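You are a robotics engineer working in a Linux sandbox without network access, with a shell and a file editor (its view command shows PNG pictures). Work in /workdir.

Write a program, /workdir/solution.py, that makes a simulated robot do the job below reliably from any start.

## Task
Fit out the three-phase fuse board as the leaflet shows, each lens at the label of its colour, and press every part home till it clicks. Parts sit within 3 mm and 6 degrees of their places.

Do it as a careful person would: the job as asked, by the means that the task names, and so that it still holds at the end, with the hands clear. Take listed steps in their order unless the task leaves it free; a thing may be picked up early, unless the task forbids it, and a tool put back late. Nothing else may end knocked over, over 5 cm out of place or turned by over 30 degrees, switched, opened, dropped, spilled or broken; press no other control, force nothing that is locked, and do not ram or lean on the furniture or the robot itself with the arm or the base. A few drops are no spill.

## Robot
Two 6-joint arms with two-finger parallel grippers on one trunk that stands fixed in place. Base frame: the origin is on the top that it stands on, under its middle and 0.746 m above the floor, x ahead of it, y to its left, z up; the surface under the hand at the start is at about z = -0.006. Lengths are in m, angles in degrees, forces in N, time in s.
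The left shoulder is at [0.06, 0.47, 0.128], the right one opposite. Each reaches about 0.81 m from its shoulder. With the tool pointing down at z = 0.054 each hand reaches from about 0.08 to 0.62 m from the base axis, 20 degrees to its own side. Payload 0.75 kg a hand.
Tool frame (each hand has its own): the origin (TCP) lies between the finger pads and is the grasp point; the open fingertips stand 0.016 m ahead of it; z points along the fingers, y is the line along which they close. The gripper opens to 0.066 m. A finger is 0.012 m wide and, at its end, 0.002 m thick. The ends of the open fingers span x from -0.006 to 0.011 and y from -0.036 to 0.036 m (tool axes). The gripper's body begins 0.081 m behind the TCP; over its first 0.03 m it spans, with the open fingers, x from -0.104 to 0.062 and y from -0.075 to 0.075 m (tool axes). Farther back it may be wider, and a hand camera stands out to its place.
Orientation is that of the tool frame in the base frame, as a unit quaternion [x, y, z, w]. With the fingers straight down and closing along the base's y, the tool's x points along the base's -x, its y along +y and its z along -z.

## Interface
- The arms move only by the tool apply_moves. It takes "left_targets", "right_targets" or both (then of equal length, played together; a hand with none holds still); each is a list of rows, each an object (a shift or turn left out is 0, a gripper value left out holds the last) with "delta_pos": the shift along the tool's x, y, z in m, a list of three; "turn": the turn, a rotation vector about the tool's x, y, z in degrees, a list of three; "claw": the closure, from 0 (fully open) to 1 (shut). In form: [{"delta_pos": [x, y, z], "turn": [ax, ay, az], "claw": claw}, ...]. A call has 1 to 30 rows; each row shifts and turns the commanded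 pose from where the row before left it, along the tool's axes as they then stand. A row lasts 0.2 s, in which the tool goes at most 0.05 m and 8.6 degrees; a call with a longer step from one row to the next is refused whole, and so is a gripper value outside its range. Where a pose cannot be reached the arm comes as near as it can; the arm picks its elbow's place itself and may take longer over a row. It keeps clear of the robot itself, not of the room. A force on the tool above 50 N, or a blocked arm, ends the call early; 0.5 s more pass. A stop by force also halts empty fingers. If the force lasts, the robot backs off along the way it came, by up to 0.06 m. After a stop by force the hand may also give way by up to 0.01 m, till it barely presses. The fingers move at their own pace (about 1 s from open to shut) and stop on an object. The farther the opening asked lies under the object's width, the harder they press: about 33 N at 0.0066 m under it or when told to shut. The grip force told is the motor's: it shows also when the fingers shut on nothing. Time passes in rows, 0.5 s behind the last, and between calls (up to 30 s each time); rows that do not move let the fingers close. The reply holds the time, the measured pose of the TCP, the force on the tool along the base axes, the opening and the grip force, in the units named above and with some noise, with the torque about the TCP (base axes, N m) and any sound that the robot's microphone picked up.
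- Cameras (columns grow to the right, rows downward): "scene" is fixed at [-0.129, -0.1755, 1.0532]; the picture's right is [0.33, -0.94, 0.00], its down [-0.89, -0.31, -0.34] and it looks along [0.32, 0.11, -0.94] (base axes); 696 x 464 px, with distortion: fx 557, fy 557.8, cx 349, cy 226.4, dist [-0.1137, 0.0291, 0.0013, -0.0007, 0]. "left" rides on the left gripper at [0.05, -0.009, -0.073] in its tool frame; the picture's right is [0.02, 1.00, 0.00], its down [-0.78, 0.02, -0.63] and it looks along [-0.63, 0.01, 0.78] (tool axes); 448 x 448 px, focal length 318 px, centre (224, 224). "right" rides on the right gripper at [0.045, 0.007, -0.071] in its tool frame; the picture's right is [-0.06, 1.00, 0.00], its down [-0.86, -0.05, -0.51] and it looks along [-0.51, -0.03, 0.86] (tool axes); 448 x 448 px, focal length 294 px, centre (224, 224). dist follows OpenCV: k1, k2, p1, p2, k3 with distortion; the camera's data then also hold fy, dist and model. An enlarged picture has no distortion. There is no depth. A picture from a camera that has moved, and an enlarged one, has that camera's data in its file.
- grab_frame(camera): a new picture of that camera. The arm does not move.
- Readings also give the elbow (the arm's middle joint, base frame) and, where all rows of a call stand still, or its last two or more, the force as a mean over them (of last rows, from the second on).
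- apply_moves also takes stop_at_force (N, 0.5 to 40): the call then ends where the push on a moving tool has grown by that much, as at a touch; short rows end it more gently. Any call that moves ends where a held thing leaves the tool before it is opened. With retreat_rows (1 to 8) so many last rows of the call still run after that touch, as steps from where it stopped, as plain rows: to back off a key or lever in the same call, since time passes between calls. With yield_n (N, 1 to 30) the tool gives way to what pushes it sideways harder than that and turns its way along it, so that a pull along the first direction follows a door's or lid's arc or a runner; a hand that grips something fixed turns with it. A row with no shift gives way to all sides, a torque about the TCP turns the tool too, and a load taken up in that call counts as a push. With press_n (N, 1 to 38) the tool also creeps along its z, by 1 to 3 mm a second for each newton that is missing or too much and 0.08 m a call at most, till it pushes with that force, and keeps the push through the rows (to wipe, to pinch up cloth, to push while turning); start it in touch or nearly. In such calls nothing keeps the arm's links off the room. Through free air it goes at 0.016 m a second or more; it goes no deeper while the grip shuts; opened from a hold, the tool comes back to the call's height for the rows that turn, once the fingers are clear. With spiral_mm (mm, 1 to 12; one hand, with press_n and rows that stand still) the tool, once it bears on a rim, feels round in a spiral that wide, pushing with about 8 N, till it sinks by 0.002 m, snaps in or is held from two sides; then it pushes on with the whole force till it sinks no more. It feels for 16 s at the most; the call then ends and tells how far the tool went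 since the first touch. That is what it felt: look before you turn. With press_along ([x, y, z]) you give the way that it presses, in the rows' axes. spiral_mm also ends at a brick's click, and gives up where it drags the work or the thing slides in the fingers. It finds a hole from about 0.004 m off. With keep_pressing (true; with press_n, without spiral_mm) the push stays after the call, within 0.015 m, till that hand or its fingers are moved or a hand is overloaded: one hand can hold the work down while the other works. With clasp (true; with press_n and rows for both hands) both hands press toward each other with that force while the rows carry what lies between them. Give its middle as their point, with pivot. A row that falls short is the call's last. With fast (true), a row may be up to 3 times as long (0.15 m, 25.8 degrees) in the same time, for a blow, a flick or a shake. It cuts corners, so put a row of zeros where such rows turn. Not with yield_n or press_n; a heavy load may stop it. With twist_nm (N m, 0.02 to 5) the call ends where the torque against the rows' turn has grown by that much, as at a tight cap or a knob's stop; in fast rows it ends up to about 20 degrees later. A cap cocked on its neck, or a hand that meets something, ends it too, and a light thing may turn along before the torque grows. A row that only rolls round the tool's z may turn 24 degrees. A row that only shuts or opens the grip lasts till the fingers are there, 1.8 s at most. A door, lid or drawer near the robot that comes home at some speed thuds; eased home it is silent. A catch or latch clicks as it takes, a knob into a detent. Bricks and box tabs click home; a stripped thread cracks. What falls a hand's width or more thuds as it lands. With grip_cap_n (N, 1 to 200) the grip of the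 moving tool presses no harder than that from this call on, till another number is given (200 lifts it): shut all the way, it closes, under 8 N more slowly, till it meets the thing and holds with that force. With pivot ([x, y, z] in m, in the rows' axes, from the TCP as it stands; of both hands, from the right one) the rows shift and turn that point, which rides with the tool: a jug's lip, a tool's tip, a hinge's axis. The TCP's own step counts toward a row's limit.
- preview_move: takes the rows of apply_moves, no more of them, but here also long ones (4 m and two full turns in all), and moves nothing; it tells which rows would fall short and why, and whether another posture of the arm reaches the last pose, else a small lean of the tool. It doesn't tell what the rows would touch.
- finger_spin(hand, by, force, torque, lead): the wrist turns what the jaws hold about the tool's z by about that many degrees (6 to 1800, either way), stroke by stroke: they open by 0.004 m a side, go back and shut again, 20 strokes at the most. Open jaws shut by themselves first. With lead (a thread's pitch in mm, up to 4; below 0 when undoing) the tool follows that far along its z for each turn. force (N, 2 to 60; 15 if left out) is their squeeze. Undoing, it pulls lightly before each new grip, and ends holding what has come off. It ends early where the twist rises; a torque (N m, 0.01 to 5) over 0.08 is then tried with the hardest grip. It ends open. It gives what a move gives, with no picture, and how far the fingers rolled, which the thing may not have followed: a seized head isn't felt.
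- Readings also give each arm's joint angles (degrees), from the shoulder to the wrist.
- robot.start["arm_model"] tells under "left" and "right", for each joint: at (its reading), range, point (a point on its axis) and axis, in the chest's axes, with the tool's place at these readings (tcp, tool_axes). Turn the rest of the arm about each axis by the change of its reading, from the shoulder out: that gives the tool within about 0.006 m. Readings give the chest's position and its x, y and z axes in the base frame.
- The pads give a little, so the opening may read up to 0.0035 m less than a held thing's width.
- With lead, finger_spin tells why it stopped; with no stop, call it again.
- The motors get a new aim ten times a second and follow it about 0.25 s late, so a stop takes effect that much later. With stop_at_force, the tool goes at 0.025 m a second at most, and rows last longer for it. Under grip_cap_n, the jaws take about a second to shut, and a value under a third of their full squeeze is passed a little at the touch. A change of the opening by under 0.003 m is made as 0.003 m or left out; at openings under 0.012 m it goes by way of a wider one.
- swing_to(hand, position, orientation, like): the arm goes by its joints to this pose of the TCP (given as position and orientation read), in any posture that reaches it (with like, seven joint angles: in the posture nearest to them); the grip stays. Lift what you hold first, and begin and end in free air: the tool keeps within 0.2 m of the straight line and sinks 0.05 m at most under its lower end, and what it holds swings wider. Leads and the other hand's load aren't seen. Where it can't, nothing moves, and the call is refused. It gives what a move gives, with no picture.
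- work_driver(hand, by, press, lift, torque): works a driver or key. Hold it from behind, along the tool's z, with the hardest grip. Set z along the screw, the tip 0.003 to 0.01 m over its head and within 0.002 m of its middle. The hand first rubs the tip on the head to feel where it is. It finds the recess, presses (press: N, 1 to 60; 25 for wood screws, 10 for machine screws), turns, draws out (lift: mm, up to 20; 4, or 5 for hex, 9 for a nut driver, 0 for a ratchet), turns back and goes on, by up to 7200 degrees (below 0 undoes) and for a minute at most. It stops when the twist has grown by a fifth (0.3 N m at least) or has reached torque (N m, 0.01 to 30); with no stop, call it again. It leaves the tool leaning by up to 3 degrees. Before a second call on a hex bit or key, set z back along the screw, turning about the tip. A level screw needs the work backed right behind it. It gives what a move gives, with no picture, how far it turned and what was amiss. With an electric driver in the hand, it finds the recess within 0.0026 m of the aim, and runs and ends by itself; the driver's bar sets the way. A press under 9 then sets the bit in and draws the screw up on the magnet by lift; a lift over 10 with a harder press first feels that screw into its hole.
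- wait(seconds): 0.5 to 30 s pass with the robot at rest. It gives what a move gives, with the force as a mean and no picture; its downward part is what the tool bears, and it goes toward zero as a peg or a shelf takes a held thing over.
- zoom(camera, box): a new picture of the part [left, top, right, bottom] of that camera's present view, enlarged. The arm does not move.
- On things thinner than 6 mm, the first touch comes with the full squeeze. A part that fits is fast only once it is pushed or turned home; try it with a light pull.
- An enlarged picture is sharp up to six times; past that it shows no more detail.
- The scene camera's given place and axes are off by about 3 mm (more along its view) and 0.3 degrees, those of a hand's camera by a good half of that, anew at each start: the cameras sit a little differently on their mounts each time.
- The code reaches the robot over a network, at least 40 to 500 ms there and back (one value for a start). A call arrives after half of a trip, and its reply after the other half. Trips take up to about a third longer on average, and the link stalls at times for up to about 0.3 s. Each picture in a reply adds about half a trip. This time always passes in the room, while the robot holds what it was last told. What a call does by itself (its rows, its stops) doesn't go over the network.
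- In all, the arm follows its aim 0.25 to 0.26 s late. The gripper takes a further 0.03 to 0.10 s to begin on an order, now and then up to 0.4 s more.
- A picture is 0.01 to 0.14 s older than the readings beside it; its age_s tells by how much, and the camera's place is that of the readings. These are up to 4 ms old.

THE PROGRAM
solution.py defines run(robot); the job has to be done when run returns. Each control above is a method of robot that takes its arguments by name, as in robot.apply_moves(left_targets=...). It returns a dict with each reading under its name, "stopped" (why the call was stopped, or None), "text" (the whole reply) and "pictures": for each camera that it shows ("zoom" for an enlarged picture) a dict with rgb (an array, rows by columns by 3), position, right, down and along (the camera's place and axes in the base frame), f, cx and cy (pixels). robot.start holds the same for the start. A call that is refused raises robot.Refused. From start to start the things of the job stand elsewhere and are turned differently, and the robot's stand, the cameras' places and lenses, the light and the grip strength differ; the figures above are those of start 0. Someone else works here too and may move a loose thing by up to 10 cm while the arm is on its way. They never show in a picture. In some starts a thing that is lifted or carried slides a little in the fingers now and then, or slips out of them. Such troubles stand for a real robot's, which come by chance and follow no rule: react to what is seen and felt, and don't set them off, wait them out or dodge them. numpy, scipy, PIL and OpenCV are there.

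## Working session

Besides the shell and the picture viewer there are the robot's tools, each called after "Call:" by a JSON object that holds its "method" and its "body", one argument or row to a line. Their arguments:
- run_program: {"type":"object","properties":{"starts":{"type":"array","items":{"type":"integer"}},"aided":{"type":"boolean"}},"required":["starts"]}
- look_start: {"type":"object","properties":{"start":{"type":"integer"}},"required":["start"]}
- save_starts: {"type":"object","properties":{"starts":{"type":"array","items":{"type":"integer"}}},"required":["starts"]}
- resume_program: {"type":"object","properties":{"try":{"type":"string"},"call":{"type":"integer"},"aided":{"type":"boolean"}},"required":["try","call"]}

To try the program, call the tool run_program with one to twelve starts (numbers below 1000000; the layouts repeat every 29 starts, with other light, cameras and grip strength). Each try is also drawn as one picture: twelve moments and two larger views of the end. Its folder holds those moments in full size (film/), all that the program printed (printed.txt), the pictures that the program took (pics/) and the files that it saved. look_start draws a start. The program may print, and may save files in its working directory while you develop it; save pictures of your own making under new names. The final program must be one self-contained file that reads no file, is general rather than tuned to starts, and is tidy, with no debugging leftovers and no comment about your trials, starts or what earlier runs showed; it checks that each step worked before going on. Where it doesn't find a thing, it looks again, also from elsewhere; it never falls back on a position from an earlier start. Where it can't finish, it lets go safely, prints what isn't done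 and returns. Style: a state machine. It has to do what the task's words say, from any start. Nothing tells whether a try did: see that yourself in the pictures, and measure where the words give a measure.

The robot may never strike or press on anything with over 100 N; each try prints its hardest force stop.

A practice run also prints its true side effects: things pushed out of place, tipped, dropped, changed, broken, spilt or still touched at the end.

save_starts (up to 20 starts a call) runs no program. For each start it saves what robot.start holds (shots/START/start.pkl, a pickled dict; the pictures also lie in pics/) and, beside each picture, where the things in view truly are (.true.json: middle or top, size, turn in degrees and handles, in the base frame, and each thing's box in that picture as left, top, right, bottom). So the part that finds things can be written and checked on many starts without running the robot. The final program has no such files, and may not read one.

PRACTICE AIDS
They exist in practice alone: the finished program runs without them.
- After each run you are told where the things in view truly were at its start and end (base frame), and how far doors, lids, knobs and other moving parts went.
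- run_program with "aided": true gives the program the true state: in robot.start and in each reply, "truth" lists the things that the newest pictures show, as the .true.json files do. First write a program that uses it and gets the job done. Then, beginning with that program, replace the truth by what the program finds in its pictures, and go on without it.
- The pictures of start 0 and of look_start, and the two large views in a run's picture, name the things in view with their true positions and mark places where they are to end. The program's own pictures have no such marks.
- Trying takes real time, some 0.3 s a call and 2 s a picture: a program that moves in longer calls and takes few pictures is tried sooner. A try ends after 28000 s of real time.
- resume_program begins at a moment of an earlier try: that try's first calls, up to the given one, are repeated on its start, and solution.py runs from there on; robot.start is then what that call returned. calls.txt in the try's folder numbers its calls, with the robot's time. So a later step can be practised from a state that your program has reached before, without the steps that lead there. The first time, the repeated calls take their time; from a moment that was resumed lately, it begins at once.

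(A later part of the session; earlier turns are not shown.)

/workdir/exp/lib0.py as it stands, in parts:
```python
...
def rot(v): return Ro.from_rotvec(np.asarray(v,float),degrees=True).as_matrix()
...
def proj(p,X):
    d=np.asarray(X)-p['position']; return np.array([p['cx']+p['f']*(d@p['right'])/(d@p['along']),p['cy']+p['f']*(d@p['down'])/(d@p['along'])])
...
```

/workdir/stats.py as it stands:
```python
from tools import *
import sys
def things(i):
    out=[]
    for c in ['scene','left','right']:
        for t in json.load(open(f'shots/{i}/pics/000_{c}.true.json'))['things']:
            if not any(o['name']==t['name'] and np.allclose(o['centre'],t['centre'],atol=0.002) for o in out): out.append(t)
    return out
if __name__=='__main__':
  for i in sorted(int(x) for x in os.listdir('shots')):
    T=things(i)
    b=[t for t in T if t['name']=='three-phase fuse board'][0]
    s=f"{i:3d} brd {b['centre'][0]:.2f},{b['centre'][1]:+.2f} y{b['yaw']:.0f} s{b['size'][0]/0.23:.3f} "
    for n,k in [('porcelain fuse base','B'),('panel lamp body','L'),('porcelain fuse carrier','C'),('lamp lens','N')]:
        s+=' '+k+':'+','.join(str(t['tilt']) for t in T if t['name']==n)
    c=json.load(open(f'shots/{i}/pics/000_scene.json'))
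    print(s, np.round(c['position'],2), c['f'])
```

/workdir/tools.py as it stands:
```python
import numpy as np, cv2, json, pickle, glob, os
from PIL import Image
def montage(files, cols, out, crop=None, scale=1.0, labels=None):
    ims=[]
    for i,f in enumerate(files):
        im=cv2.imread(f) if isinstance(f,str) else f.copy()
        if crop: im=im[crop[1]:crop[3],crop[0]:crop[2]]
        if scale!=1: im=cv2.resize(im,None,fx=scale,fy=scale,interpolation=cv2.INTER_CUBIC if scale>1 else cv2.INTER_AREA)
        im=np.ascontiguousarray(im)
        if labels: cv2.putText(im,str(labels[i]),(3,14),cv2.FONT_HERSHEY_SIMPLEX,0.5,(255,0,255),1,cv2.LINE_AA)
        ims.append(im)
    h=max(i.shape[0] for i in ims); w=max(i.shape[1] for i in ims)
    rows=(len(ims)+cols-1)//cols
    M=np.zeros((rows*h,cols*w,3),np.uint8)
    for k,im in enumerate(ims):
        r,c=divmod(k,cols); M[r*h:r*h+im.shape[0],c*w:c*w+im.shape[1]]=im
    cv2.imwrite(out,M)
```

Call:
{"method": "run_program", "body": {
  "starts": [1,23],
  "aided": true
}}

```text
start 1: the program ran to its end; ended at 310 s after 236 calls; force stops 0; side effects: none; picture: runs/007_start1/film.png
truly, at the start (base frame, m): porcelain fuse base middle [0.416, 0.356, 0.024], turned 4.0 degrees; porcelain fuse base middle [0.373, 0.273, 0.02], turned 82.0 degrees; porcelain fuse base middle [0.434, 0.195, 0.022], turned 113.0 degrees; panel lamp body middle [0.445, -0.176, 0.028], turned -52.0 degrees; panel lamp body middle [0.441, -0.297, 0.028], turned 20.0 degrees; porcelain fuse carrier middle [0.301, 0.39, 0.02], turned 55.0 degrees; porcelain fuse carrier middle [0.175, 0.334, 0.013], turned 141.0 degrees; porcelain fuse carrier middle [0.287, 0.186, 0.02], turned -56.0 degrees; lamp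 lens middle [0.292, -0.266, 0.018], turned -65.0 degrees; lamp lens middle [0.3, -0.169, 0.018], turned -170.0 degrees; lamp lens middle [0.231, -0.286, 0.018], turned -168.0 degrees; three-phase fuse board middle [0.341, 0.032, 0.027], turned -89.0 degrees; fuse board kit board middle [0.341, 0.032, 0.012], turned -89.0 degrees; fuse board leaflet middle [0.598, 0.035, 0.136], turned -89.0 degrees; yellow link plug middle [0.197, 0.542, -0.002], turned 95.0 degrees; yellow link lead middle [0.258, 0.582, -0.005]
truly, at the end (base frame, m): porcelain fuse base middle [0.416, 0.356, 0.024], turned 4.0 degrees; porcelain fuse base middle [0.373, 0.273, 0.02], turned 82.0 degrees; porcelain fuse base middle [0.434, 0.195, 0.022], turned 113.0 degrees; panel lamp body middle [0.445, -0.176, 0.028], turned -52.0 degrees; panel lamp body middle [0.476, -0.23, 0.028], turned 78.0 degrees; panel lamp body middle [0.441, -0.297, 0.028], turned 20.0 degrees; porcelain fuse carrier middle [0.301, 0.39, 0.02], turned 55.0 degrees; porcelain fuse carrier middle [0.175, 0.334, 0.013], turned 141.0 degrees; porcelain fuse carrier middle [0.287, 0.186, 0.02], turned -56.0 degrees; lamp lens middle [0.292, -0.266, 0.018], turned -65.0 degrees; lamp lens middle [0.3, -0.169, 0.018], turned -170.0 degrees; lamp lens middle [0.231, -0.286, 0.018], turned -168.0 degrees; yellow link plug middle [0.271, -0.554, -0.002], turned 133.0 degrees; yellow link plug middle [0.263, -0.52, -0.002], turned 121.0 degrees; three-phase fuse board middle [0.341, 0.032, 0.027], turned -89.0 degrees; yellow link lead middle [0.326, -0.489, -0.005]

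start 23: the program ran to its end; ended at 275 s after 244 calls; force stops 0; side effects: none; picture: runs/007_start23/film.png
truly, at the start (base frame, m): porcelain fuse base middle [0.473, 0.275, 0.02], turned 122.0 degrees; porcelain fuse base middle [0.382, 0.372, 0.021], turned 34.0 degrees; porcelain fuse base middle [0.378, 0.206, 0.028], turned -66.0 degrees; panel lamp body middle [0.42, -0.184, 0.034], turned -73.0 degrees; panel lamp body middle [0.477, -0.324, 0.032], turned -8.0 degrees; panel lamp body middle [0.209, -0.133, 0.021], turned -167.0 degrees; porcelain fuse carrier middle [0.187, 0.232, 0.023], turned 154.0 degrees; porcelain fuse carrier middle [0.165, 0.357, 0.018], turned 169.0 degrees; porcelain fuse carrier middle [0.276, 0.162, 0.031], turned -5.0 degrees; lamp lens middle [0.343, -0.262, 0.023], turned -19.0 degrees; lamp lens middle [0.27, -0.31, 0.023], turned 74.0 degrees; lamp lens middle [0.358, -0.171, 0.023], turned 79.0 degrees; three-phase fuse board middle [0.351, -0.02, 0.032], turned -85.0 degrees; fuse board kit board middle [0.351, -0.02, 0.017], turned -85.0 degrees; fuse board leaflet middle [0.611, -0.032, 0.124], turned -88.0 degrees; yellow link plug middle [0.212, 0.498, 0.004], turned 130.0 degrees
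truly, at the end (base frame, m): porcelain fuse base middle [0.473, 0.275, 0.02], turned 122.0 degrees; porcelain fuse base middle [0.382, 0.372, 0.021], turned 34.0 degrees; porcelain fuse base middle [0.378, 0.206, 0.028], turned -66.0 degrees; panel lamp body middle [0.42, -0.184, 0.034], turned -73.0 degrees; panel lamp body middle [0.477, -0.324, 0.032], turned -8.0 degrees; panel lamp body middle [0.209, -0.133, 0.021], turned -167.0 degrees; porcelain fuse carrier middle [0.187, 0.232, 0.023], turned 154.0 degrees; porcelain fuse carrier middle [0.165, 0.357, 0.018], turned 169.0 degrees; porcelain fuse carrier middle [0.276, 0.162, 0.031], turned -5.0 degrees; lamp lens middle [0.343, -0.262, 0.023], turned -19.0 degrees; lamp lens middle [0.27, -0.31, 0.023], turned 74.0 degrees; lamp lens middle [0.358, -0.171, 0.023], turned 79.0 degrees; yellow link plug middle [0.26, -0.616, 0.004], turned 65.0 degrees; yellow link lead middle [0.348, -0.587, 0.001]; three-phase fuse board middle [0.351, -0.02, 0.032], turned -85.0 degrees; yellow link plug middle [0.303, -0.507, 0.004], turned 66.0 degrees
```

```bash
cd /workdir; python3 -c "
from tools import *
L=pickle.load(open('runs/007_start1/log.pkl','rb'))
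g=[l['pic']['rgb'][...,::-1] for l in L if l['tag'] in('grip','finger')]
print(len(g)); montage(g[:6],2,'tmp/m.png')
L=pickle.load(open('runs/007_start23/log.pkl','rb'))
g=[l['pic']['rgb'][...,::-1] for l in L if l['tag'] in('board','kit')]+[l['pic']['rgb'][...,::-1] for l in L if l['tag'] in('claw')][2:3]
montage(g,2,'tmp/m2.png')
"
```

```text
12
```

View /workdir/tmp/m.png

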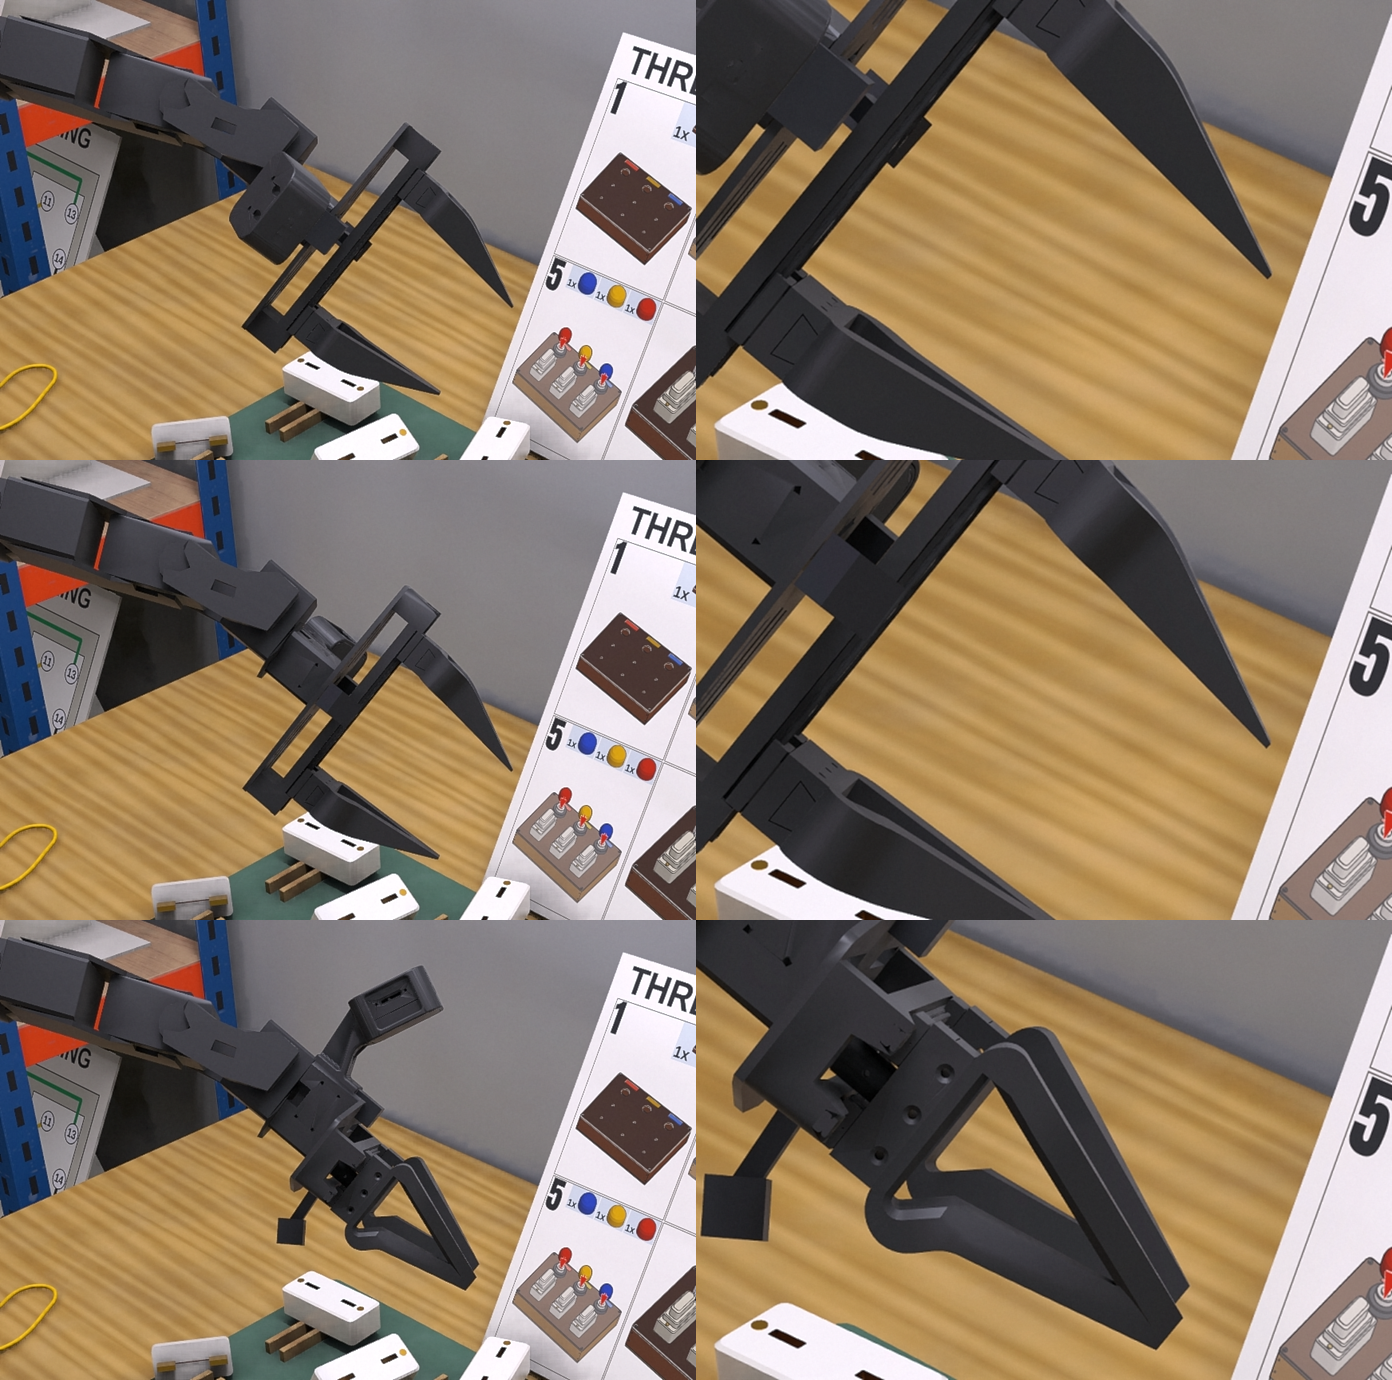

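View /workdir/tmp/m2.png

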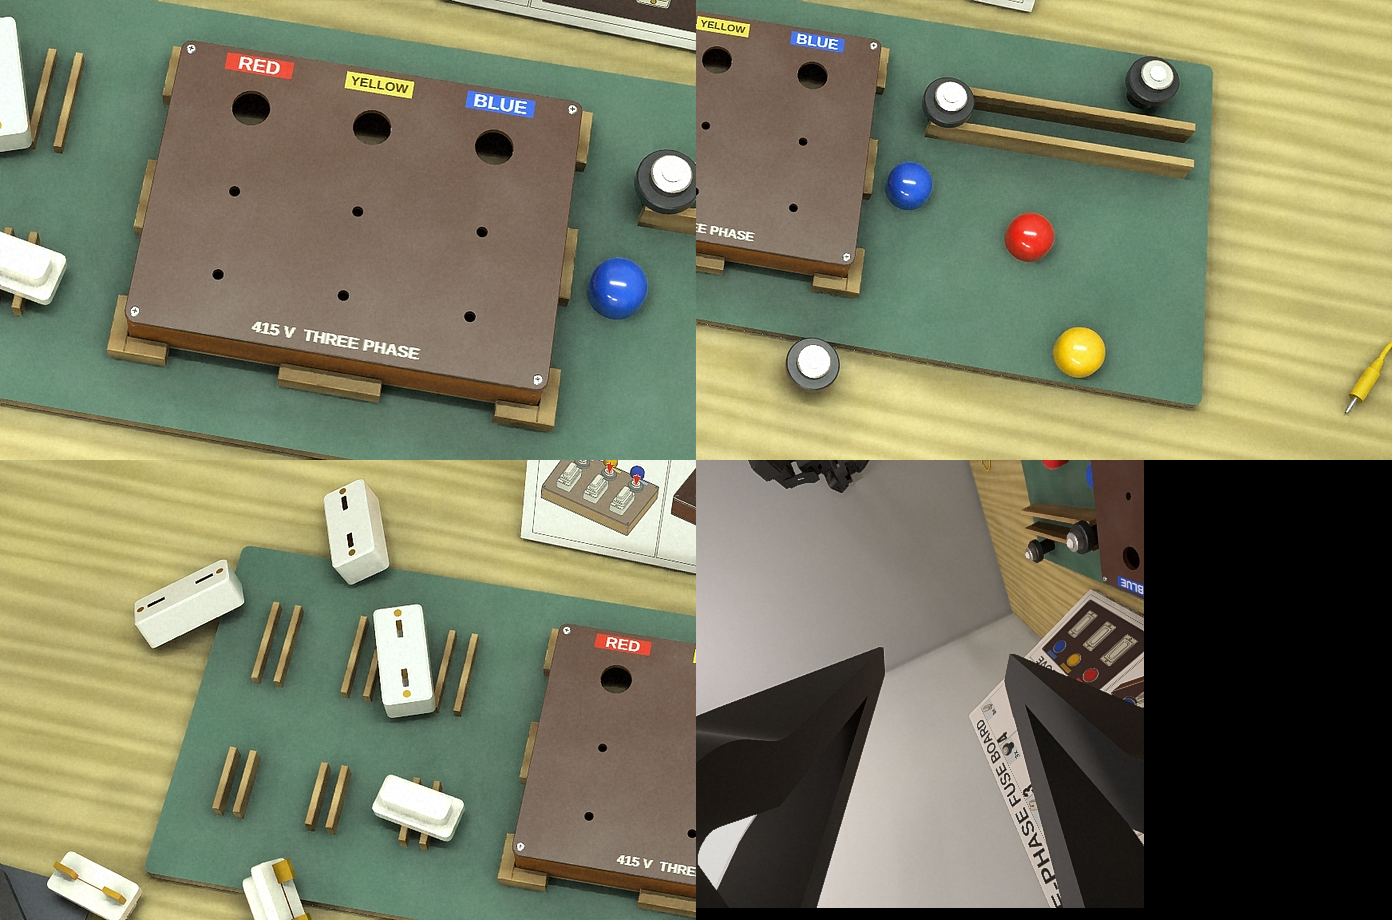

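```bash
cd /workdir; cat >> tools.py <<'EOF'
exec(open('/workdir/exp/lib0.py').read())
def ortho(p,O,U,V,ur,vr,res,grid=10,label=True):
    """picture p resampled on plane O+u*U+v*V; u right, v up, in mm"""
    us=np.arange(ur[0],ur[1],res); vs=np.arange(vr[1],vr[0],-res)
    X=O+us[None,:,None]*U/1000+vs[:,None,None]*V/1000
    uv=proj(p,X).astype(np.float32)-0.5
    im=cv2.remap(np.ascontiguousarray(p['rgb'][...,::-1]),uv[0],uv[1],cv2.INTER_CUBIC)
    if grid:
        ov=im.copy()
        for u in range(int(np.ceil(ur[0]/grid))*grid,int(ur[1]),grid):
            x=int(round((u-ur[0])/res)); cv2.line(ov,(x,0),(x,im.shape[0]),(255,255,0),1)
            cv2.putText(im,str(u),(x+1,10),0,0.33,(0,255,255),1);cv2.putText(ov,str(u),(x+1,10),0,0.33,(0,255,255),1)
        for v in range(int(np.ceil(vr[0]/grid))*grid,int(vr[1]),grid):
            y=int(round((vr[1]-v)/res)); cv2.line(ov,(0,y),(im.shape[1],y),(255,255,0),1)
            cv2.putText(im,str(v),(0,y-1),0,0.33,(0,255,255),1);cv2.putText(ov,str(v),(0,y-1),0,0.33,(0,255,255),1)
        im=cv2.addWeighted(im,0.75,ov,0.25,0)
    return im
EOF
python3 -c "
from tools import *
from stats import things
L=pickle.load(open('runs/007_start23/log.pkl','rb'))
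b=[t for t in things(23) if 'board' in t['name']]; print(b)
s=0.736/0.76
R=rot([0,0,5.0]); O=np.array([0.351,-0.02,0.052])
a=ortho(L[0]['pic'],O,-R[:,1]*s,R[:,0]*s,(-140,140),(-105,105),0.2)
cv2.imwrite('tmp/m.png',a)
"
```

```text
[{'name': 'three-phase fuse board', 'centre': [0.351, -0.02, 0.032], 'size': [0.232, 0.174, 0.043], 'yaw': -85.0, 'tilt': 0, 'foot_top_z': [0.011, 0.053], 'box': [314, 185, 443, 287]}, {'name': 'fuse board kit board', 'centre': [0.351, -0.02, 0.017], 'size': [0.735, 0.261, 0.037], 'yaw': -85.0, 'tilt': 0, 'foot_top_z': [-0.001, 0.036], 'box': [190, 160, 560, 334]}, {'name': 'fuse board leaflet', 'centre': [0.611, -0.032, 0.124], 'size': [0.397, 0.182, 0.251], 'yaw': -88.0, 'tilt': 0, 'foot_top_z': [-0.001, 0.25], 'box': [317, 27, 539, 172]}]
```

View /workdir/tmp/m.png

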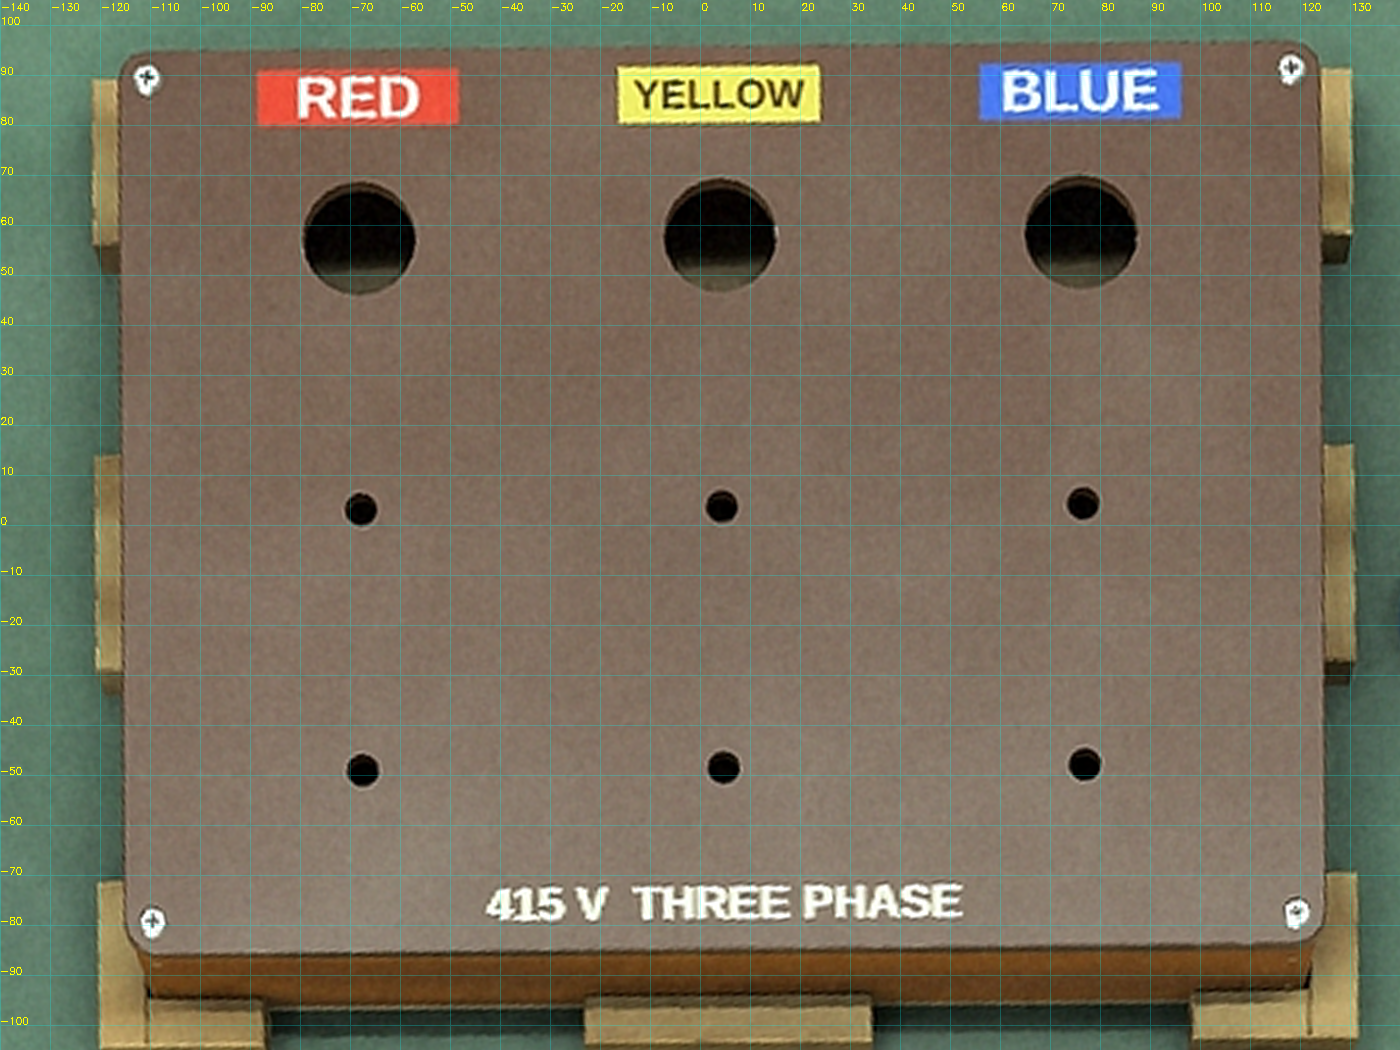

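```bash
cd /workdir; mkdir -p src; cat > src/a_geom.py <<'EOF'
"""Fits out the three-phase fuse board: bases, lamp bodies, carriers, lenses."""
import itertools

import cv2
import numpy as np
from scipy.spatial import ConvexHull
from scipy.spatial.transform import Rotation

MM = 0.001
X, Y, Z = np.eye(3)


# ---------------------------------------------------------------- poses

def rot(vector):
    """Rotation matrix (or matrices) of a rotation vector in degrees."""
    return Rotation.from_rotvec(np.asarray(vector, float), degrees=True).as_matrix()


def rotvec(T):
    """Rotation vector in degrees of a pose or a rotation matrix."""
    return Rotation.from_matrix(T[..., :3, :3]).as_rotvec(degrees=True)


def pose(R=np.eye(3), p=(0, 0, 0)):
    R, p = np.asarray(R, float), np.asarray(p, float)
    T = np.zeros(np.broadcast_shapes(R.shape[:-2], p.shape[:-1]) + (4, 4))
    T[..., :3, :3], T[..., :3, 3], T[..., 3, 3] = R, p, 1
    return T


def shift(p):
    return pose(p=p)


def turn(vector):
    return pose(rot(vector))


def inv(T):
    return np.linalg.inv(T)


def apply(T, points):
    """Points mapped by a pose, or by each of a stack of poses."""
    moved = np.asarray(points) @ np.swapaxes(T[..., :3, :3], -1, -2)
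    return moved + (T[..., None, :3, 3] if np.ndim(points) > 1 else T[..., :3, 3])


def norm(v):
    return np.linalg.norm(v, axis=-1)


def unit(v):
    return v / np.maximum(norm(v), 1e-12)[..., None]


def angle(a, b):
    return np.degrees(np.arccos(np.clip(np.sum(unit(a) * unit(b), -1), -1, 1)))


def skew(v):
    return np.cross(np.eye(3), v)


def between(A, B, fractions):
    """Poses on the straight way from A to B."""
    f = np.asarray(fractions, float)[:, None]
    return pose(A[:3, :3] @ rot(f * rotvec(inv(A) @ B)), A[:3, 3] + f * (B[:3, 3] - A[:3, 3]))


def difference(A, B):
    """Shift (m) and turn (rad) about its own origin that bring pose B to pose A."""
    return np.r_[A[:3, 3] - B[:3, 3], np.radians(rotvec(A[:3, :3] @ B[:3, :3].T))]


def nudged(T, step):
    """The pose T after a shift and turn as difference() gives them."""
    return pose(rot(np.degrees(step[3:])) @ T[:3, :3], T[:3, 3] + step[:3])


def aligning(a, b):
    """The least rotation that turns direction a into direction b."""
    axis = np.cross(a, b)
    if norm(axis) < 1e-9:
        axis = np.cross(a, [0.3, 0.5, 0.8])
    return rot(unit(axis) * angle(a, b))


def certainty(metres, degrees):
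    """Information matrix of a pose that is known that well."""
    sigma = np.r_[np.broadcast_to(metres, 3), np.radians(np.broadcast_to(degrees, 3))]
    return np.diag(sigma ** -2.0)
EOF
cat > src/b_shape.py <<'EOF'


# ---------------------------------------------------------------- shapes

WHITE, BRASS, BLACK, STEEL, GLASS, BROWN, HOLE, LABEL, WOOD, GREEN = range(10)


def circle(radius, z, x=0.0, y=0.0, n=28):
    a = np.arange(n) * 2 * np.pi / n
    return np.c_[x + radius * np.cos(a), y + radius * np.sin(a), np.full(n, z)]


def oblong(length, width, z, x=0.0, y=0.0, radius=0.0):
    """Outline of a level rectangle with rounded corners."""
    points = []
    for k, (sx, sy) in enumerate([(1, 1), (-1, 1), (-1, -1), (1, -1)]):
        for a in np.radians(90 * k + np.linspace(0, 90, 4 if radius else 1)):
            points.append([x + sx * (length / 2 - radius) + radius * np.cos(a),
                           y + sy * (width / 2 - radius) + radius * np.sin(a), z])
    return np.array(points)


def block(length, width, low, high, x=0.0, y=0.0, radius=0.0, bevel=0.0):
    rings = [oblong(length, width, z, x, y, radius) for z in (low, high - bevel)]
    if bevel:
        rings.append(oblong(length - 2 * bevel, width - 2 * bevel, high, x, y, radius - bevel))
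    return np.vstack(rings)


def lathe(profile, x=0.0, y=0.0, n=28):
    return np.vstack([circle(radius, z, x, y, n) for radius, z in profile])


class Shape:
    """A rigid thing made of convex solids, with flat marks on level faces (given in mm).

    A solid is (points, material); a mark is (outline, material, side), with side +1 for a
    mark that is seen from above and -1 for one that is seen from below.
    """

    def __init__(self, solids, marks=(), scale=1.0, spacing=1.5):
        k = scale * MM
        self.corners, self.planes, self.materials = [], [], []
        self.marks = [(np.asarray(outline) * k, material, side) for outline, material, side in marks]
        edges = []
        for points, material in solids:
            hull = ConvexHull(np.asarray(points, float))
            normals = hull.equations[:, :3]
            self.corners.append(hull.points[hull.vertices] * k)
            self.planes.append(np.unique(hull.equations.round(5), axis=0) * [1, 1, 1, k])
            self.materials.append(material)
            for face, slot in np.argwhere(hull.neighbors > np.arange(len(normals))[:, None]):
                one, two = normals[face], normals[hull.neighbors[face, slot]]
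                if one @ two < 0.99999:
                    a, b = hull.points[np.delete(hull.simplices[face], slot)]
                    edges.append((a, b, one, two, one + two, material, len(self.planes) - 1))
        for outline, material, side in marks:
            for a, b in zip(outline, np.roll(outline, -1, 0)):
                edges.append((a, b, side * Z, 0 * Z, np.cross(b - a, Z), material, -1))
        a, b, one, two, out, material, owner = map(np.array, zip(*edges))
        counts = np.maximum(1, np.round(norm(b - a) / spacing)).astype(int)
        which = np.repeat(np.arange(len(a)), counts)
        along = np.concatenate([(np.arange(n) + 0.5) / n for n in counts])
        self.point = (a[which] + along[:, None] * (b - a)[which]) * k
        self.tangent = ((b - a) / counts[:, None])[which] * k
        self.faces = np.stack([one[which], two[which]])
        self.outward, self.material, self.owner = out[which], material[which], owner[which]
        everything = np.vstack(self.corners)
        self.hull = everything[ConvexHull(everything).vertices]
        self.middle = (everything.min(0) + everything.max(0)) / 2
        self.radius = norm(everything - self.middle).max()

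    def hits(self, eye, points):
        """For each solid, where the rays from eye (0) through the points (1) enter it."""
        entries = np.full((len(self.planes), len(points)), np.inf)
        rays = points - eye
        directions = unit(rays)
        for entry, planes, corners in zip(entries, self.planes, self.corners):
            middle = corners.mean(0)
            near = np.flatnonzero(norm(np.cross(directions, middle - eye)) < norm(corners - middle).max())
            height = planes[:, :3] @ eye + planes[:, 3]
            slope = rays[near] @ planes[:, :3].T + 1e-15
            t = -height / slope
            enter = np.where(slope < 0, t, 0).max(1, initial=0)
            leave = np.where(slope > 0, t, np.inf).min(1, initial=np.inf)
            entry[near] = np.where(enter < leave, enter, np.inf)
        return entries

    def outline(self, eye):
        """Edge samples that show from eye, and the material behind each (-1: none of its own)."""
        facing = np.sum(self.faces * unit(eye - self.point), -1)
        index = np.flatnonzero(np.where(self.owner < 0, facing[0] > 0.15, facing[0] * facing[1] < 0))
        entries = self.hits(eye, self.point[index])
        entries[np.arange(len(entries))[:, None] == self.owner[index]] = np.inf
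        first = entries.min(0)
        behind = np.where(np.isfinite(first), np.array(self.materials)[entries.argmin(0)], -1)
        shows = (1 - first) * norm(eye - self.point[index]) < 0.3 * MM
        return index[shows], behind[shows]
EOF
cat > src/d_view.py <<'EOF'


# ---------------------------------------------------------------- pictures

class View:
    """A picture without distortion, with its camera's pose T and what stands before the lens."""

    def __init__(self, picture, T=None):
        axes = np.c_[picture["right"], picture["down"], picture["along"]]
        self.T = pose(Rotation.from_matrix(axes).as_matrix(), picture["position"]) if T is None else T
        self.f = picture["f"]
        self.centre = np.array([picture["cx"], picture["cy"]]) - 0.5
        self.rgb = cv2.GaussianBlur(np.asarray(picture["rgb"], np.float32), (0, 0), 0.8)
        self.size = np.array(self.rgb.shape[1::-1])
        self.covered = np.zeros(self.rgb.shape[:2], np.uint8)

    def project(self, points):
        local = (points - self.T[:3, 3]) @ self.T[:3, :3]
        return self.centre + self.f * local[..., :2] / np.maximum(local[..., 2:], 0.002)

    def rays(self, pixels):
        flat = (np.asarray(pixels, float) - self.centre) / self.f
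        return unit(np.concatenate([flat, np.ones_like(flat[..., :1])], -1) @ self.T[:3, :3].T)

    def on_level(self, pixels, height):
        """Where the pixels' rays meet a level plane."""
        rays = self.rays(pixels)
        return self.T[:3, 3] + rays * (height - self.T[2, 3]) / np.minimum(rays[..., 2:], -1e-3)

    def silhouette(self, shape, T, grow=0):
        mask = np.zeros_like(self.covered)
        for corners in shape.corners:
            points = apply(T, corners)
            if ((points - self.T[:3, 3]) @ self.T[:3, 2]).max() > 0.01:
                pixels = np.round(self.project(points) * 4).astype(np.int32)
                cv2.fillConvexPoly(mask, cv2.convexHull(pixels), 1, shift=2)
        return grown(mask, grow)

    def free(self, pixels, covered):
        """Which pixels lie in the picture and are not covered."""
        inside = np.all((pixels > 2) & (pixels < self.size - 3), -1)
        u, v = np.clip(np.round(pixels), 0, self.size - 1).astype(int).T
        return inside & (covered[v, u] == 0)


def grown(mask, pixels):
    size = 2 * int(round(abs(pixels))) + 1
    kernel = cv2.getStructuringElement(cv2.MORPH_ELLIPSE, (size, size))
    return cv2.dilate(mask, kernel) if pixels > 0 else cv2.erode(mask, kernel)


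def sample(image, pixels):
    """The image's values at a two-dimensional array of pixel positions."""
    return cv2.remap(image, np.ascontiguousarray(pixels, np.float32), None, cv2.INTER_LINEAR,
                     borderMode=cv2.BORDER_REPLICATE)


class Edges:
    """The edges that a picture has near a shape's outline, up to reach pixels across it."""

    def __init__(self, shape, T, view, covered, reach):
        self.view = view
        index, behind = shape.outline(apply(inv(T), view.T[:3, 3]))
        world = apply(T, shape.point[index])
        pixels = view.project(world)
        keep = view.free(pixels, covered) & ((world - view.T[:3, 3]) @ view.T[:3, 2] > 0.01)
        index, behind, world, self.pixels = index[keep], behind[keep], world[keep], pixels[keep]
        self.count = len(index)
        if not self.count:
            return
        self.index, self.points = index, shape.point[index]
        along = view.project(world + shape.tangent[index] @ T[:3, :3].T) - self.pixels
        out = view.project(world + 1e-5 * shape.outward[index] @ T[:3, :3].T) - self.pixels
        across = unit(along[:, ::-1] * [1, -1])
        self.across = across * np.where(np.sum(across * out, 1) < 0, -1, 1)[:, None]
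        material = shape.material[index]
        self.faint = behind == material
        self.length = np.minimum(norm(along), 12) * np.where(self.faint, 0.3, 1)

        steps = np.arange(-int(reach) - 3, int(reach) + 4)
        line = self.pixels[:, None] + steps[None, :, None] * self.across[:, None]
        aside = (unit(along) * np.clip(norm(along) / 3, 1, 3)[:, None])[:, None]
        profile = sum(sample(view.rgb, line + k * aside) for k in (-1, 0, 1)) / 3
        change = profile[:, 2:] - profile[:, :-2]
        lighter = change.mean(2)
        step = np.sqrt(lighter ** 2 + 2 * np.sum((change - lighter[..., None]) ** 2, 2))
        before, peak, after = step[:, :-2], step[:, 1:-1], step[:, 2:]
        self.offset = steps[2:-2] + np.clip(
            0.5 * (after - before) / np.maximum(2 * peak - before - after, 1e-6), -0.5, 0.5)
        contrast = peak / (profile[:, 2:-2].mean(2) + 40)
        strength = np.where((peak >= before) & (peak > after), np.clip((contrast - 0.025) / 0.12, 0, 1), 0)
        strength *= np.sqrt(peak / np.maximum(cv2.dilate(peak, np.ones((1, 7), np.uint8)), 1e-6))
        paler = profile[:, 3:-1].min(2) > profile[:, 1:-3].min(2)
        dark = np.isin(material, (HOLE, BLACK)) | (material == BRASS) & (behind == WHITE)
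        pale = np.isin(material, (WHITE, STEEL))
        wrong = np.where(paler, pale[:, None], dark[:, None]) & ~self.faint[:, None]
        self.strength = strength * np.where(wrong, 0.3, 1)

    def match(self, T, spread):
        """For each sample: the way to its likeliest edge in pixels, and how much that counts."""
        moved = np.sum((self.view.project(apply(T, self.points)) - self.pixels) * self.across, 1)
        miss = self.offset - moved[:, None]
        likely = self.strength / (1 + (miss / spread) ** 2) ** 2
        best = np.arange(self.count), likely.argmax(1)
        return miss[best], likely[best]

    def slopes(self, T):
        """How the samples move across their edges as the shape shifts and turns."""
        world = apply(T, self.points)
        axes = self.view.T[:3, :3]
        local = (world - self.view.T[:3, 3]) @ axes
        depth = local[:, 2:]
        pull = np.c_[self.across, -np.sum(self.across * local[:, :2] / depth, 1)] * self.view.f / depth @ axes.T
        return np.c_[pull, np.cross(world - T[:3, 3], pull)]


class Fit:
    """A shape's pose as refined on the edges in some pictures.

    T is the pose, information what the pictures tell of it, support the share of the outline
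    that lies on edges and seen the outline's length in pixels.
    """

    def __init__(self, shape, T, views, prior, reaches=(10, 5, 3), covered=None, expected=None):
        expected = T if expected is None else expected
        covered = covered or [view.covered for view in views]
        self.support, self.seen, self.information = 0.0, 0.0, np.zeros((6, 6))
        for reach in reaches:
            found = [Edges(shape, T, view, mask, reach) for view, mask in zip(views, covered)]
            found = [edges for edges in found if edges.count]
            for spread in np.geomspace(reach, max(reach / 2.5, 1.0), 4):
                self.information, pull = np.zeros((6, 6)), prior @ difference(expected, T)
                for edges in found:
                    miss, likely = edges.match(T, spread)
                    slopes = edges.slopes(T)
                    weighted = slopes.T * (likely * edges.length / (6 * spread ** 2))
                    self.information += weighted @ slopes
                    pull += weighted @ miss
                T = nudged(T, np.linalg.solve(self.information + prior, pull))
        self.T, self.edges = T, found
        self.seen = sum(edges.length.sum() for edges in found)
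        if found:
            self.support = sum(edges.length @ np.minimum(1, 2 * edges.match(T, 2.0)[1]) for edges in found) / self.seen
EOF
cat > dev.py <<'EOF'
import glob as _g
from tools import montage, ortho, json, pickle, os, glob
for _f in sorted(_g.glob('/workdir/src/*.py')): exec(compile(open(_f).read(),_f,'exec'))
np.set_printoptions(precision=4,suppress=True,linewidth=200)
def draw(view,items,k=1,im=None):
    if im is None:
        im=np.ascontiguousarray(np.clip(view.rgb,0,255).astype(np.uint8)[...,::-1])
        im=cv2.resize(im,None,fx=k,fy=k,interpolation=cv2.INTER_CUBIC)
    for it in items:
        shape,T=it[:2]; col=it[2] if len(it)>2 else (255,0,255)
        idx,_=shape.outline(apply(inv(T),view.T[:3,3]))
        W=apply(T,shape.point[idx]); W=W[(W-view.T[:3,3])@view.T[:3,2]>0.01]
        for u,v in (view.project(W)+0.5)*k-0.5:
            if abs(u)<5000 and abs(v)<5000: cv2.circle(im,(int(u*8),int(v*8)),6,col,-1,cv2.LINE_AA,3)
    return im
KIND={'porcelain fuse base':'base','panel lamp body':'lamp','porcelain fuse carrier':'carrier','lamp lens':'lens'}
def loadpic(f):
    p=json.load(open(f[:-4]+'.json')); p={k:(np.array(v) if isinstance(v,list) else v) for k,v in p.items()}; p['rgb']=cv2.imread(f)[...,::-1]; return p
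EOF
cat > exp/geo.py <<'EOF'
import sys; sys.path.insert(0,'/workdir')
from dev import *
from stats import things
P0=dict(
 base=dict(L=78,W=36,H=24,r=4,b=1.5,pl=9,pr=3,px=26,sx=20,sl=13,sw=5,dx=32,dr=3),
 carrier=dict(L=60,W=30,H=8,r=4,b=1.5,hl=48,hw=18,hh=25,hr=5,hb=2,bx=20,bl=12,bw=4,bh=14),
 lamp=dict(sr=11,sh=24,fr=19,fh=9,fb=1,br=12,bh=17,bb=1,ur=6,uh=18.5,ut=3,top=21),
 lens=dict(r=16.5,h=12,top=25,e=2.0))
def make(kind,p,s):
    g=type('o',(),p)
    if kind=='base':
        return Shape([(block(g.L,g.W,0,g.H,radius=g.r,bevel=g.b),WHITE)]+[(lathe([(g.pr,-g.pl),(g.pr,0)],x=k*g.px,n=12),BRASS) for k in (-1,1)],
          [(oblong(g.sl,g.sw,g.H,x=k*g.sx),HOLE,1) for k in (-1,1)]+[(circle(g.dr,g.H,x=k*g.dx,n=14),BRASS,1) for k in (-1,1)],s)
    if kind=='carrier':
        return Shape([(block(g.L,g.W,0,g.H,radius=g.r,bevel=g.b),WHITE),(block(g.hl,g.hw,g.H,g.hh,radius=g.hr,bevel=g.hb),WHITE)]+[(block(g.bl,g.bw,-g.bh,0,x=k*g.bx),BRASS) for k in (-1,1)],[],s)
    if kind=='lamp':
        return Shape([(lathe([(g.sr,-g.sh),(g.sr,0)]),BLACK),(lathe([(g.fr,0),(g.fr,g.fh-g.fb),(g.fr-g.fb,g.fh)]),BLACK),(lathe([(g.br,g.fh),(g.br,g.bh-g.bb),(g.br-g.bb,g.bh)]),STEEL),(lathe([(g.ur,g.bh),(g.ur,g.uh),(g.ut,g.top)],n=16),STEEL)],[],s)
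    a=np.radians([0,15,30,45,60,75,88])
    return Shape([(lathe([(g.r,0)]+[(g.r*np.cos(t)**(2/g.e),g.h+(g.top-g.h)*np.sin(t)**(2/g.e)) for t in a]),GLASS)],[],s)
def data():
    out=[]
    for run,st in (('004_start12',12),('007_start1',1),('007_start23',23)):
        s=[t for t in things(st) if 'kit' in t['name']][0]['size'][0]/0.76
        for l in pickle.load(open(f'runs/{run}/log.pkl','rb')):
            if l['side']!='scene' or l['pic']['f']<2500 or l['tag'] in('board','kit','grip','finger'): continue
            v=View(l['pic'])
            for t in l['truth']:
                if t['name'] in KIND and norm(v.project(np.array(t['centre']))-v.size/2)<60: out.append((KIND[t['name']],t,v,s))
    return out
if __name__=='__main__':
    D=data(); res=[]; ims=[]
    for kind,t,v,s in D:
        sh=make(kind,P0[kind],s); best=None
        cands=[]
        for a in (range(0,360,15) if t['tilt']>2 else [0]):
            R=rot(t['tilt']*np.array([np.cos(np.radians(a)),np.sin(np.radians(a)),0]))
            ax=-R[:,1]; R=rot([0,0,t['yaw']-np.degrees(np.arctan2(ax[1],ax[0]))])@R
            cands.append(R)
        for R in cands:
            T=pose(R,t['centre']-R@sh.middle)
            for off in ([(0,0)] if len(cands)>1 else [(0,0),(4,0),(-4,0),(0,4),(0,-4)]):
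                f=Fit(sh,shift(v.T[:3,:2]@off*MM)@T,[v],certainty(0.005,1),(40,20))
                f=Fit(sh,f.T,[v],certainty(0.003,5 if t['tilt']>0 else 0.3),(14,7,3))
                if best is None or f.support>best.support: best=f
        print(kind,t['tilt'],round(best.support,2),(apply(best.T,sh.middle)-t['centre'])/MM, angle(best.T[:3,2],Z).round(1))
        res.append(best.T); ims.append(draw(v,[(sh,best.T)]))
    pickle.dump(res,open('tmp/geoT.pkl','wb'))
    montage(ims[:10]+ims[18:20],4,'tmp/m.png',crop=(173,57,523,407))
EOF
time python3 exp/geo.py
```

```text
base 90 0.21 [-3.5765  0.7765 -6.4969] 90.4
base 0 0.9 [-1.2421  0.1372 -6.8974] 0.2
base 29 0.89 [-0.8415 -1.5031 -7.8629] 28.8
lamp 0 0.94 [-2.1504 -0.5999 -7.394 ] 0.3
lamp 0 0.83 [-3.0358  0.0673 -5.0974] 0.4
lamp 0 0.94 [-2.1553 -0.1021 -7.566 ] 0.3
carrier 111 0.78 [-9.0435  2.072   0.9314] 111.6
carrier 102 0.7 [-7.0736  1.9483  1.0918] 103.4
carrier 0 0.77 [-8.4795  3.5266  0.207 ] 0.7
lens 0 0.98 [-7.9001  7.0468  1.0612] 0.4
lens 0 0.93 [-7.8516  7.9026 -0.5579] 0.4
lens 0 0.94 [-7.3865  6.9674 -0.005 ] 0.3
base 0 0.93 [ 2.8523 -5.3841 -4.5189] 0.1
base 29 0.87 [ 5.3418 -1.8091 -6.1555] 28.5
base 0 0.72 [ 3.4863 -4.4295 -4.5657] 0.4
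lamp 0 0.66 [ 3.3296 -3.8082 -2.764 ] 0.1
lamp 0 0.91 [ 3.8128 -4.0631 -3.4295] 0.2
lamp 0 0.48 [ 2.4969 -4.0136 -1.5973] 0.1
carrier 111 0.86 [-0.1081 -8.7787 -1.2274] 110.7
carrier 180 0.34 [ 6.9183  1.3766 -1.363 ] 173.7
carrier 111 0.54 [ 3.9066 -4.2424 -3.4208] 110.5
lens 0 1.0 [-4.2879 -6.7372  7.0833] 0.0
lens 0 1.0 [-4.7352 -8.2135  6.6509] 0.1
lens 0 1.0 [-3.505  -7.2547  7.6221] 0.0
base 23 0.93 [ 5.4431 -3.2087 -0.0649] 23.8
base 33 0.93 [ 4.5551 -4.3505  1.9302] 33.2
base 0 0.91 [ 4.1026 -4.5717  2.9936] 1.0
lamp 0 0.72 [ 3.6577 -4.1083  3.7937] 0.8
lamp 0 0.82 [ 4.0934 -4.7486  4.5069] 0.4
lamp 0 0.56 [ 3.7196 -3.8991  1.7416] 0.4
carrier 120 0.62 [ 4.0324 -5.4648  4.8746] 122.8
carrier 180 0.88 [ 3.1418 -5.7737  5.7671] 178.1
carrier 0 0.83 [ 0.8658 -6.8015 12.2414] 0.2
lens 0 1.0 [-0.9565 -2.1972 15.0394] 0.3
lens 0 0.99 [-0.6821 -1.0473 15.    ] 0.4
lens 0 0.92 [-0.0973 -3.8475 12.3667] 0.3
real	0m7.328s
user	0m7.205s
sys	0m0.257s
```

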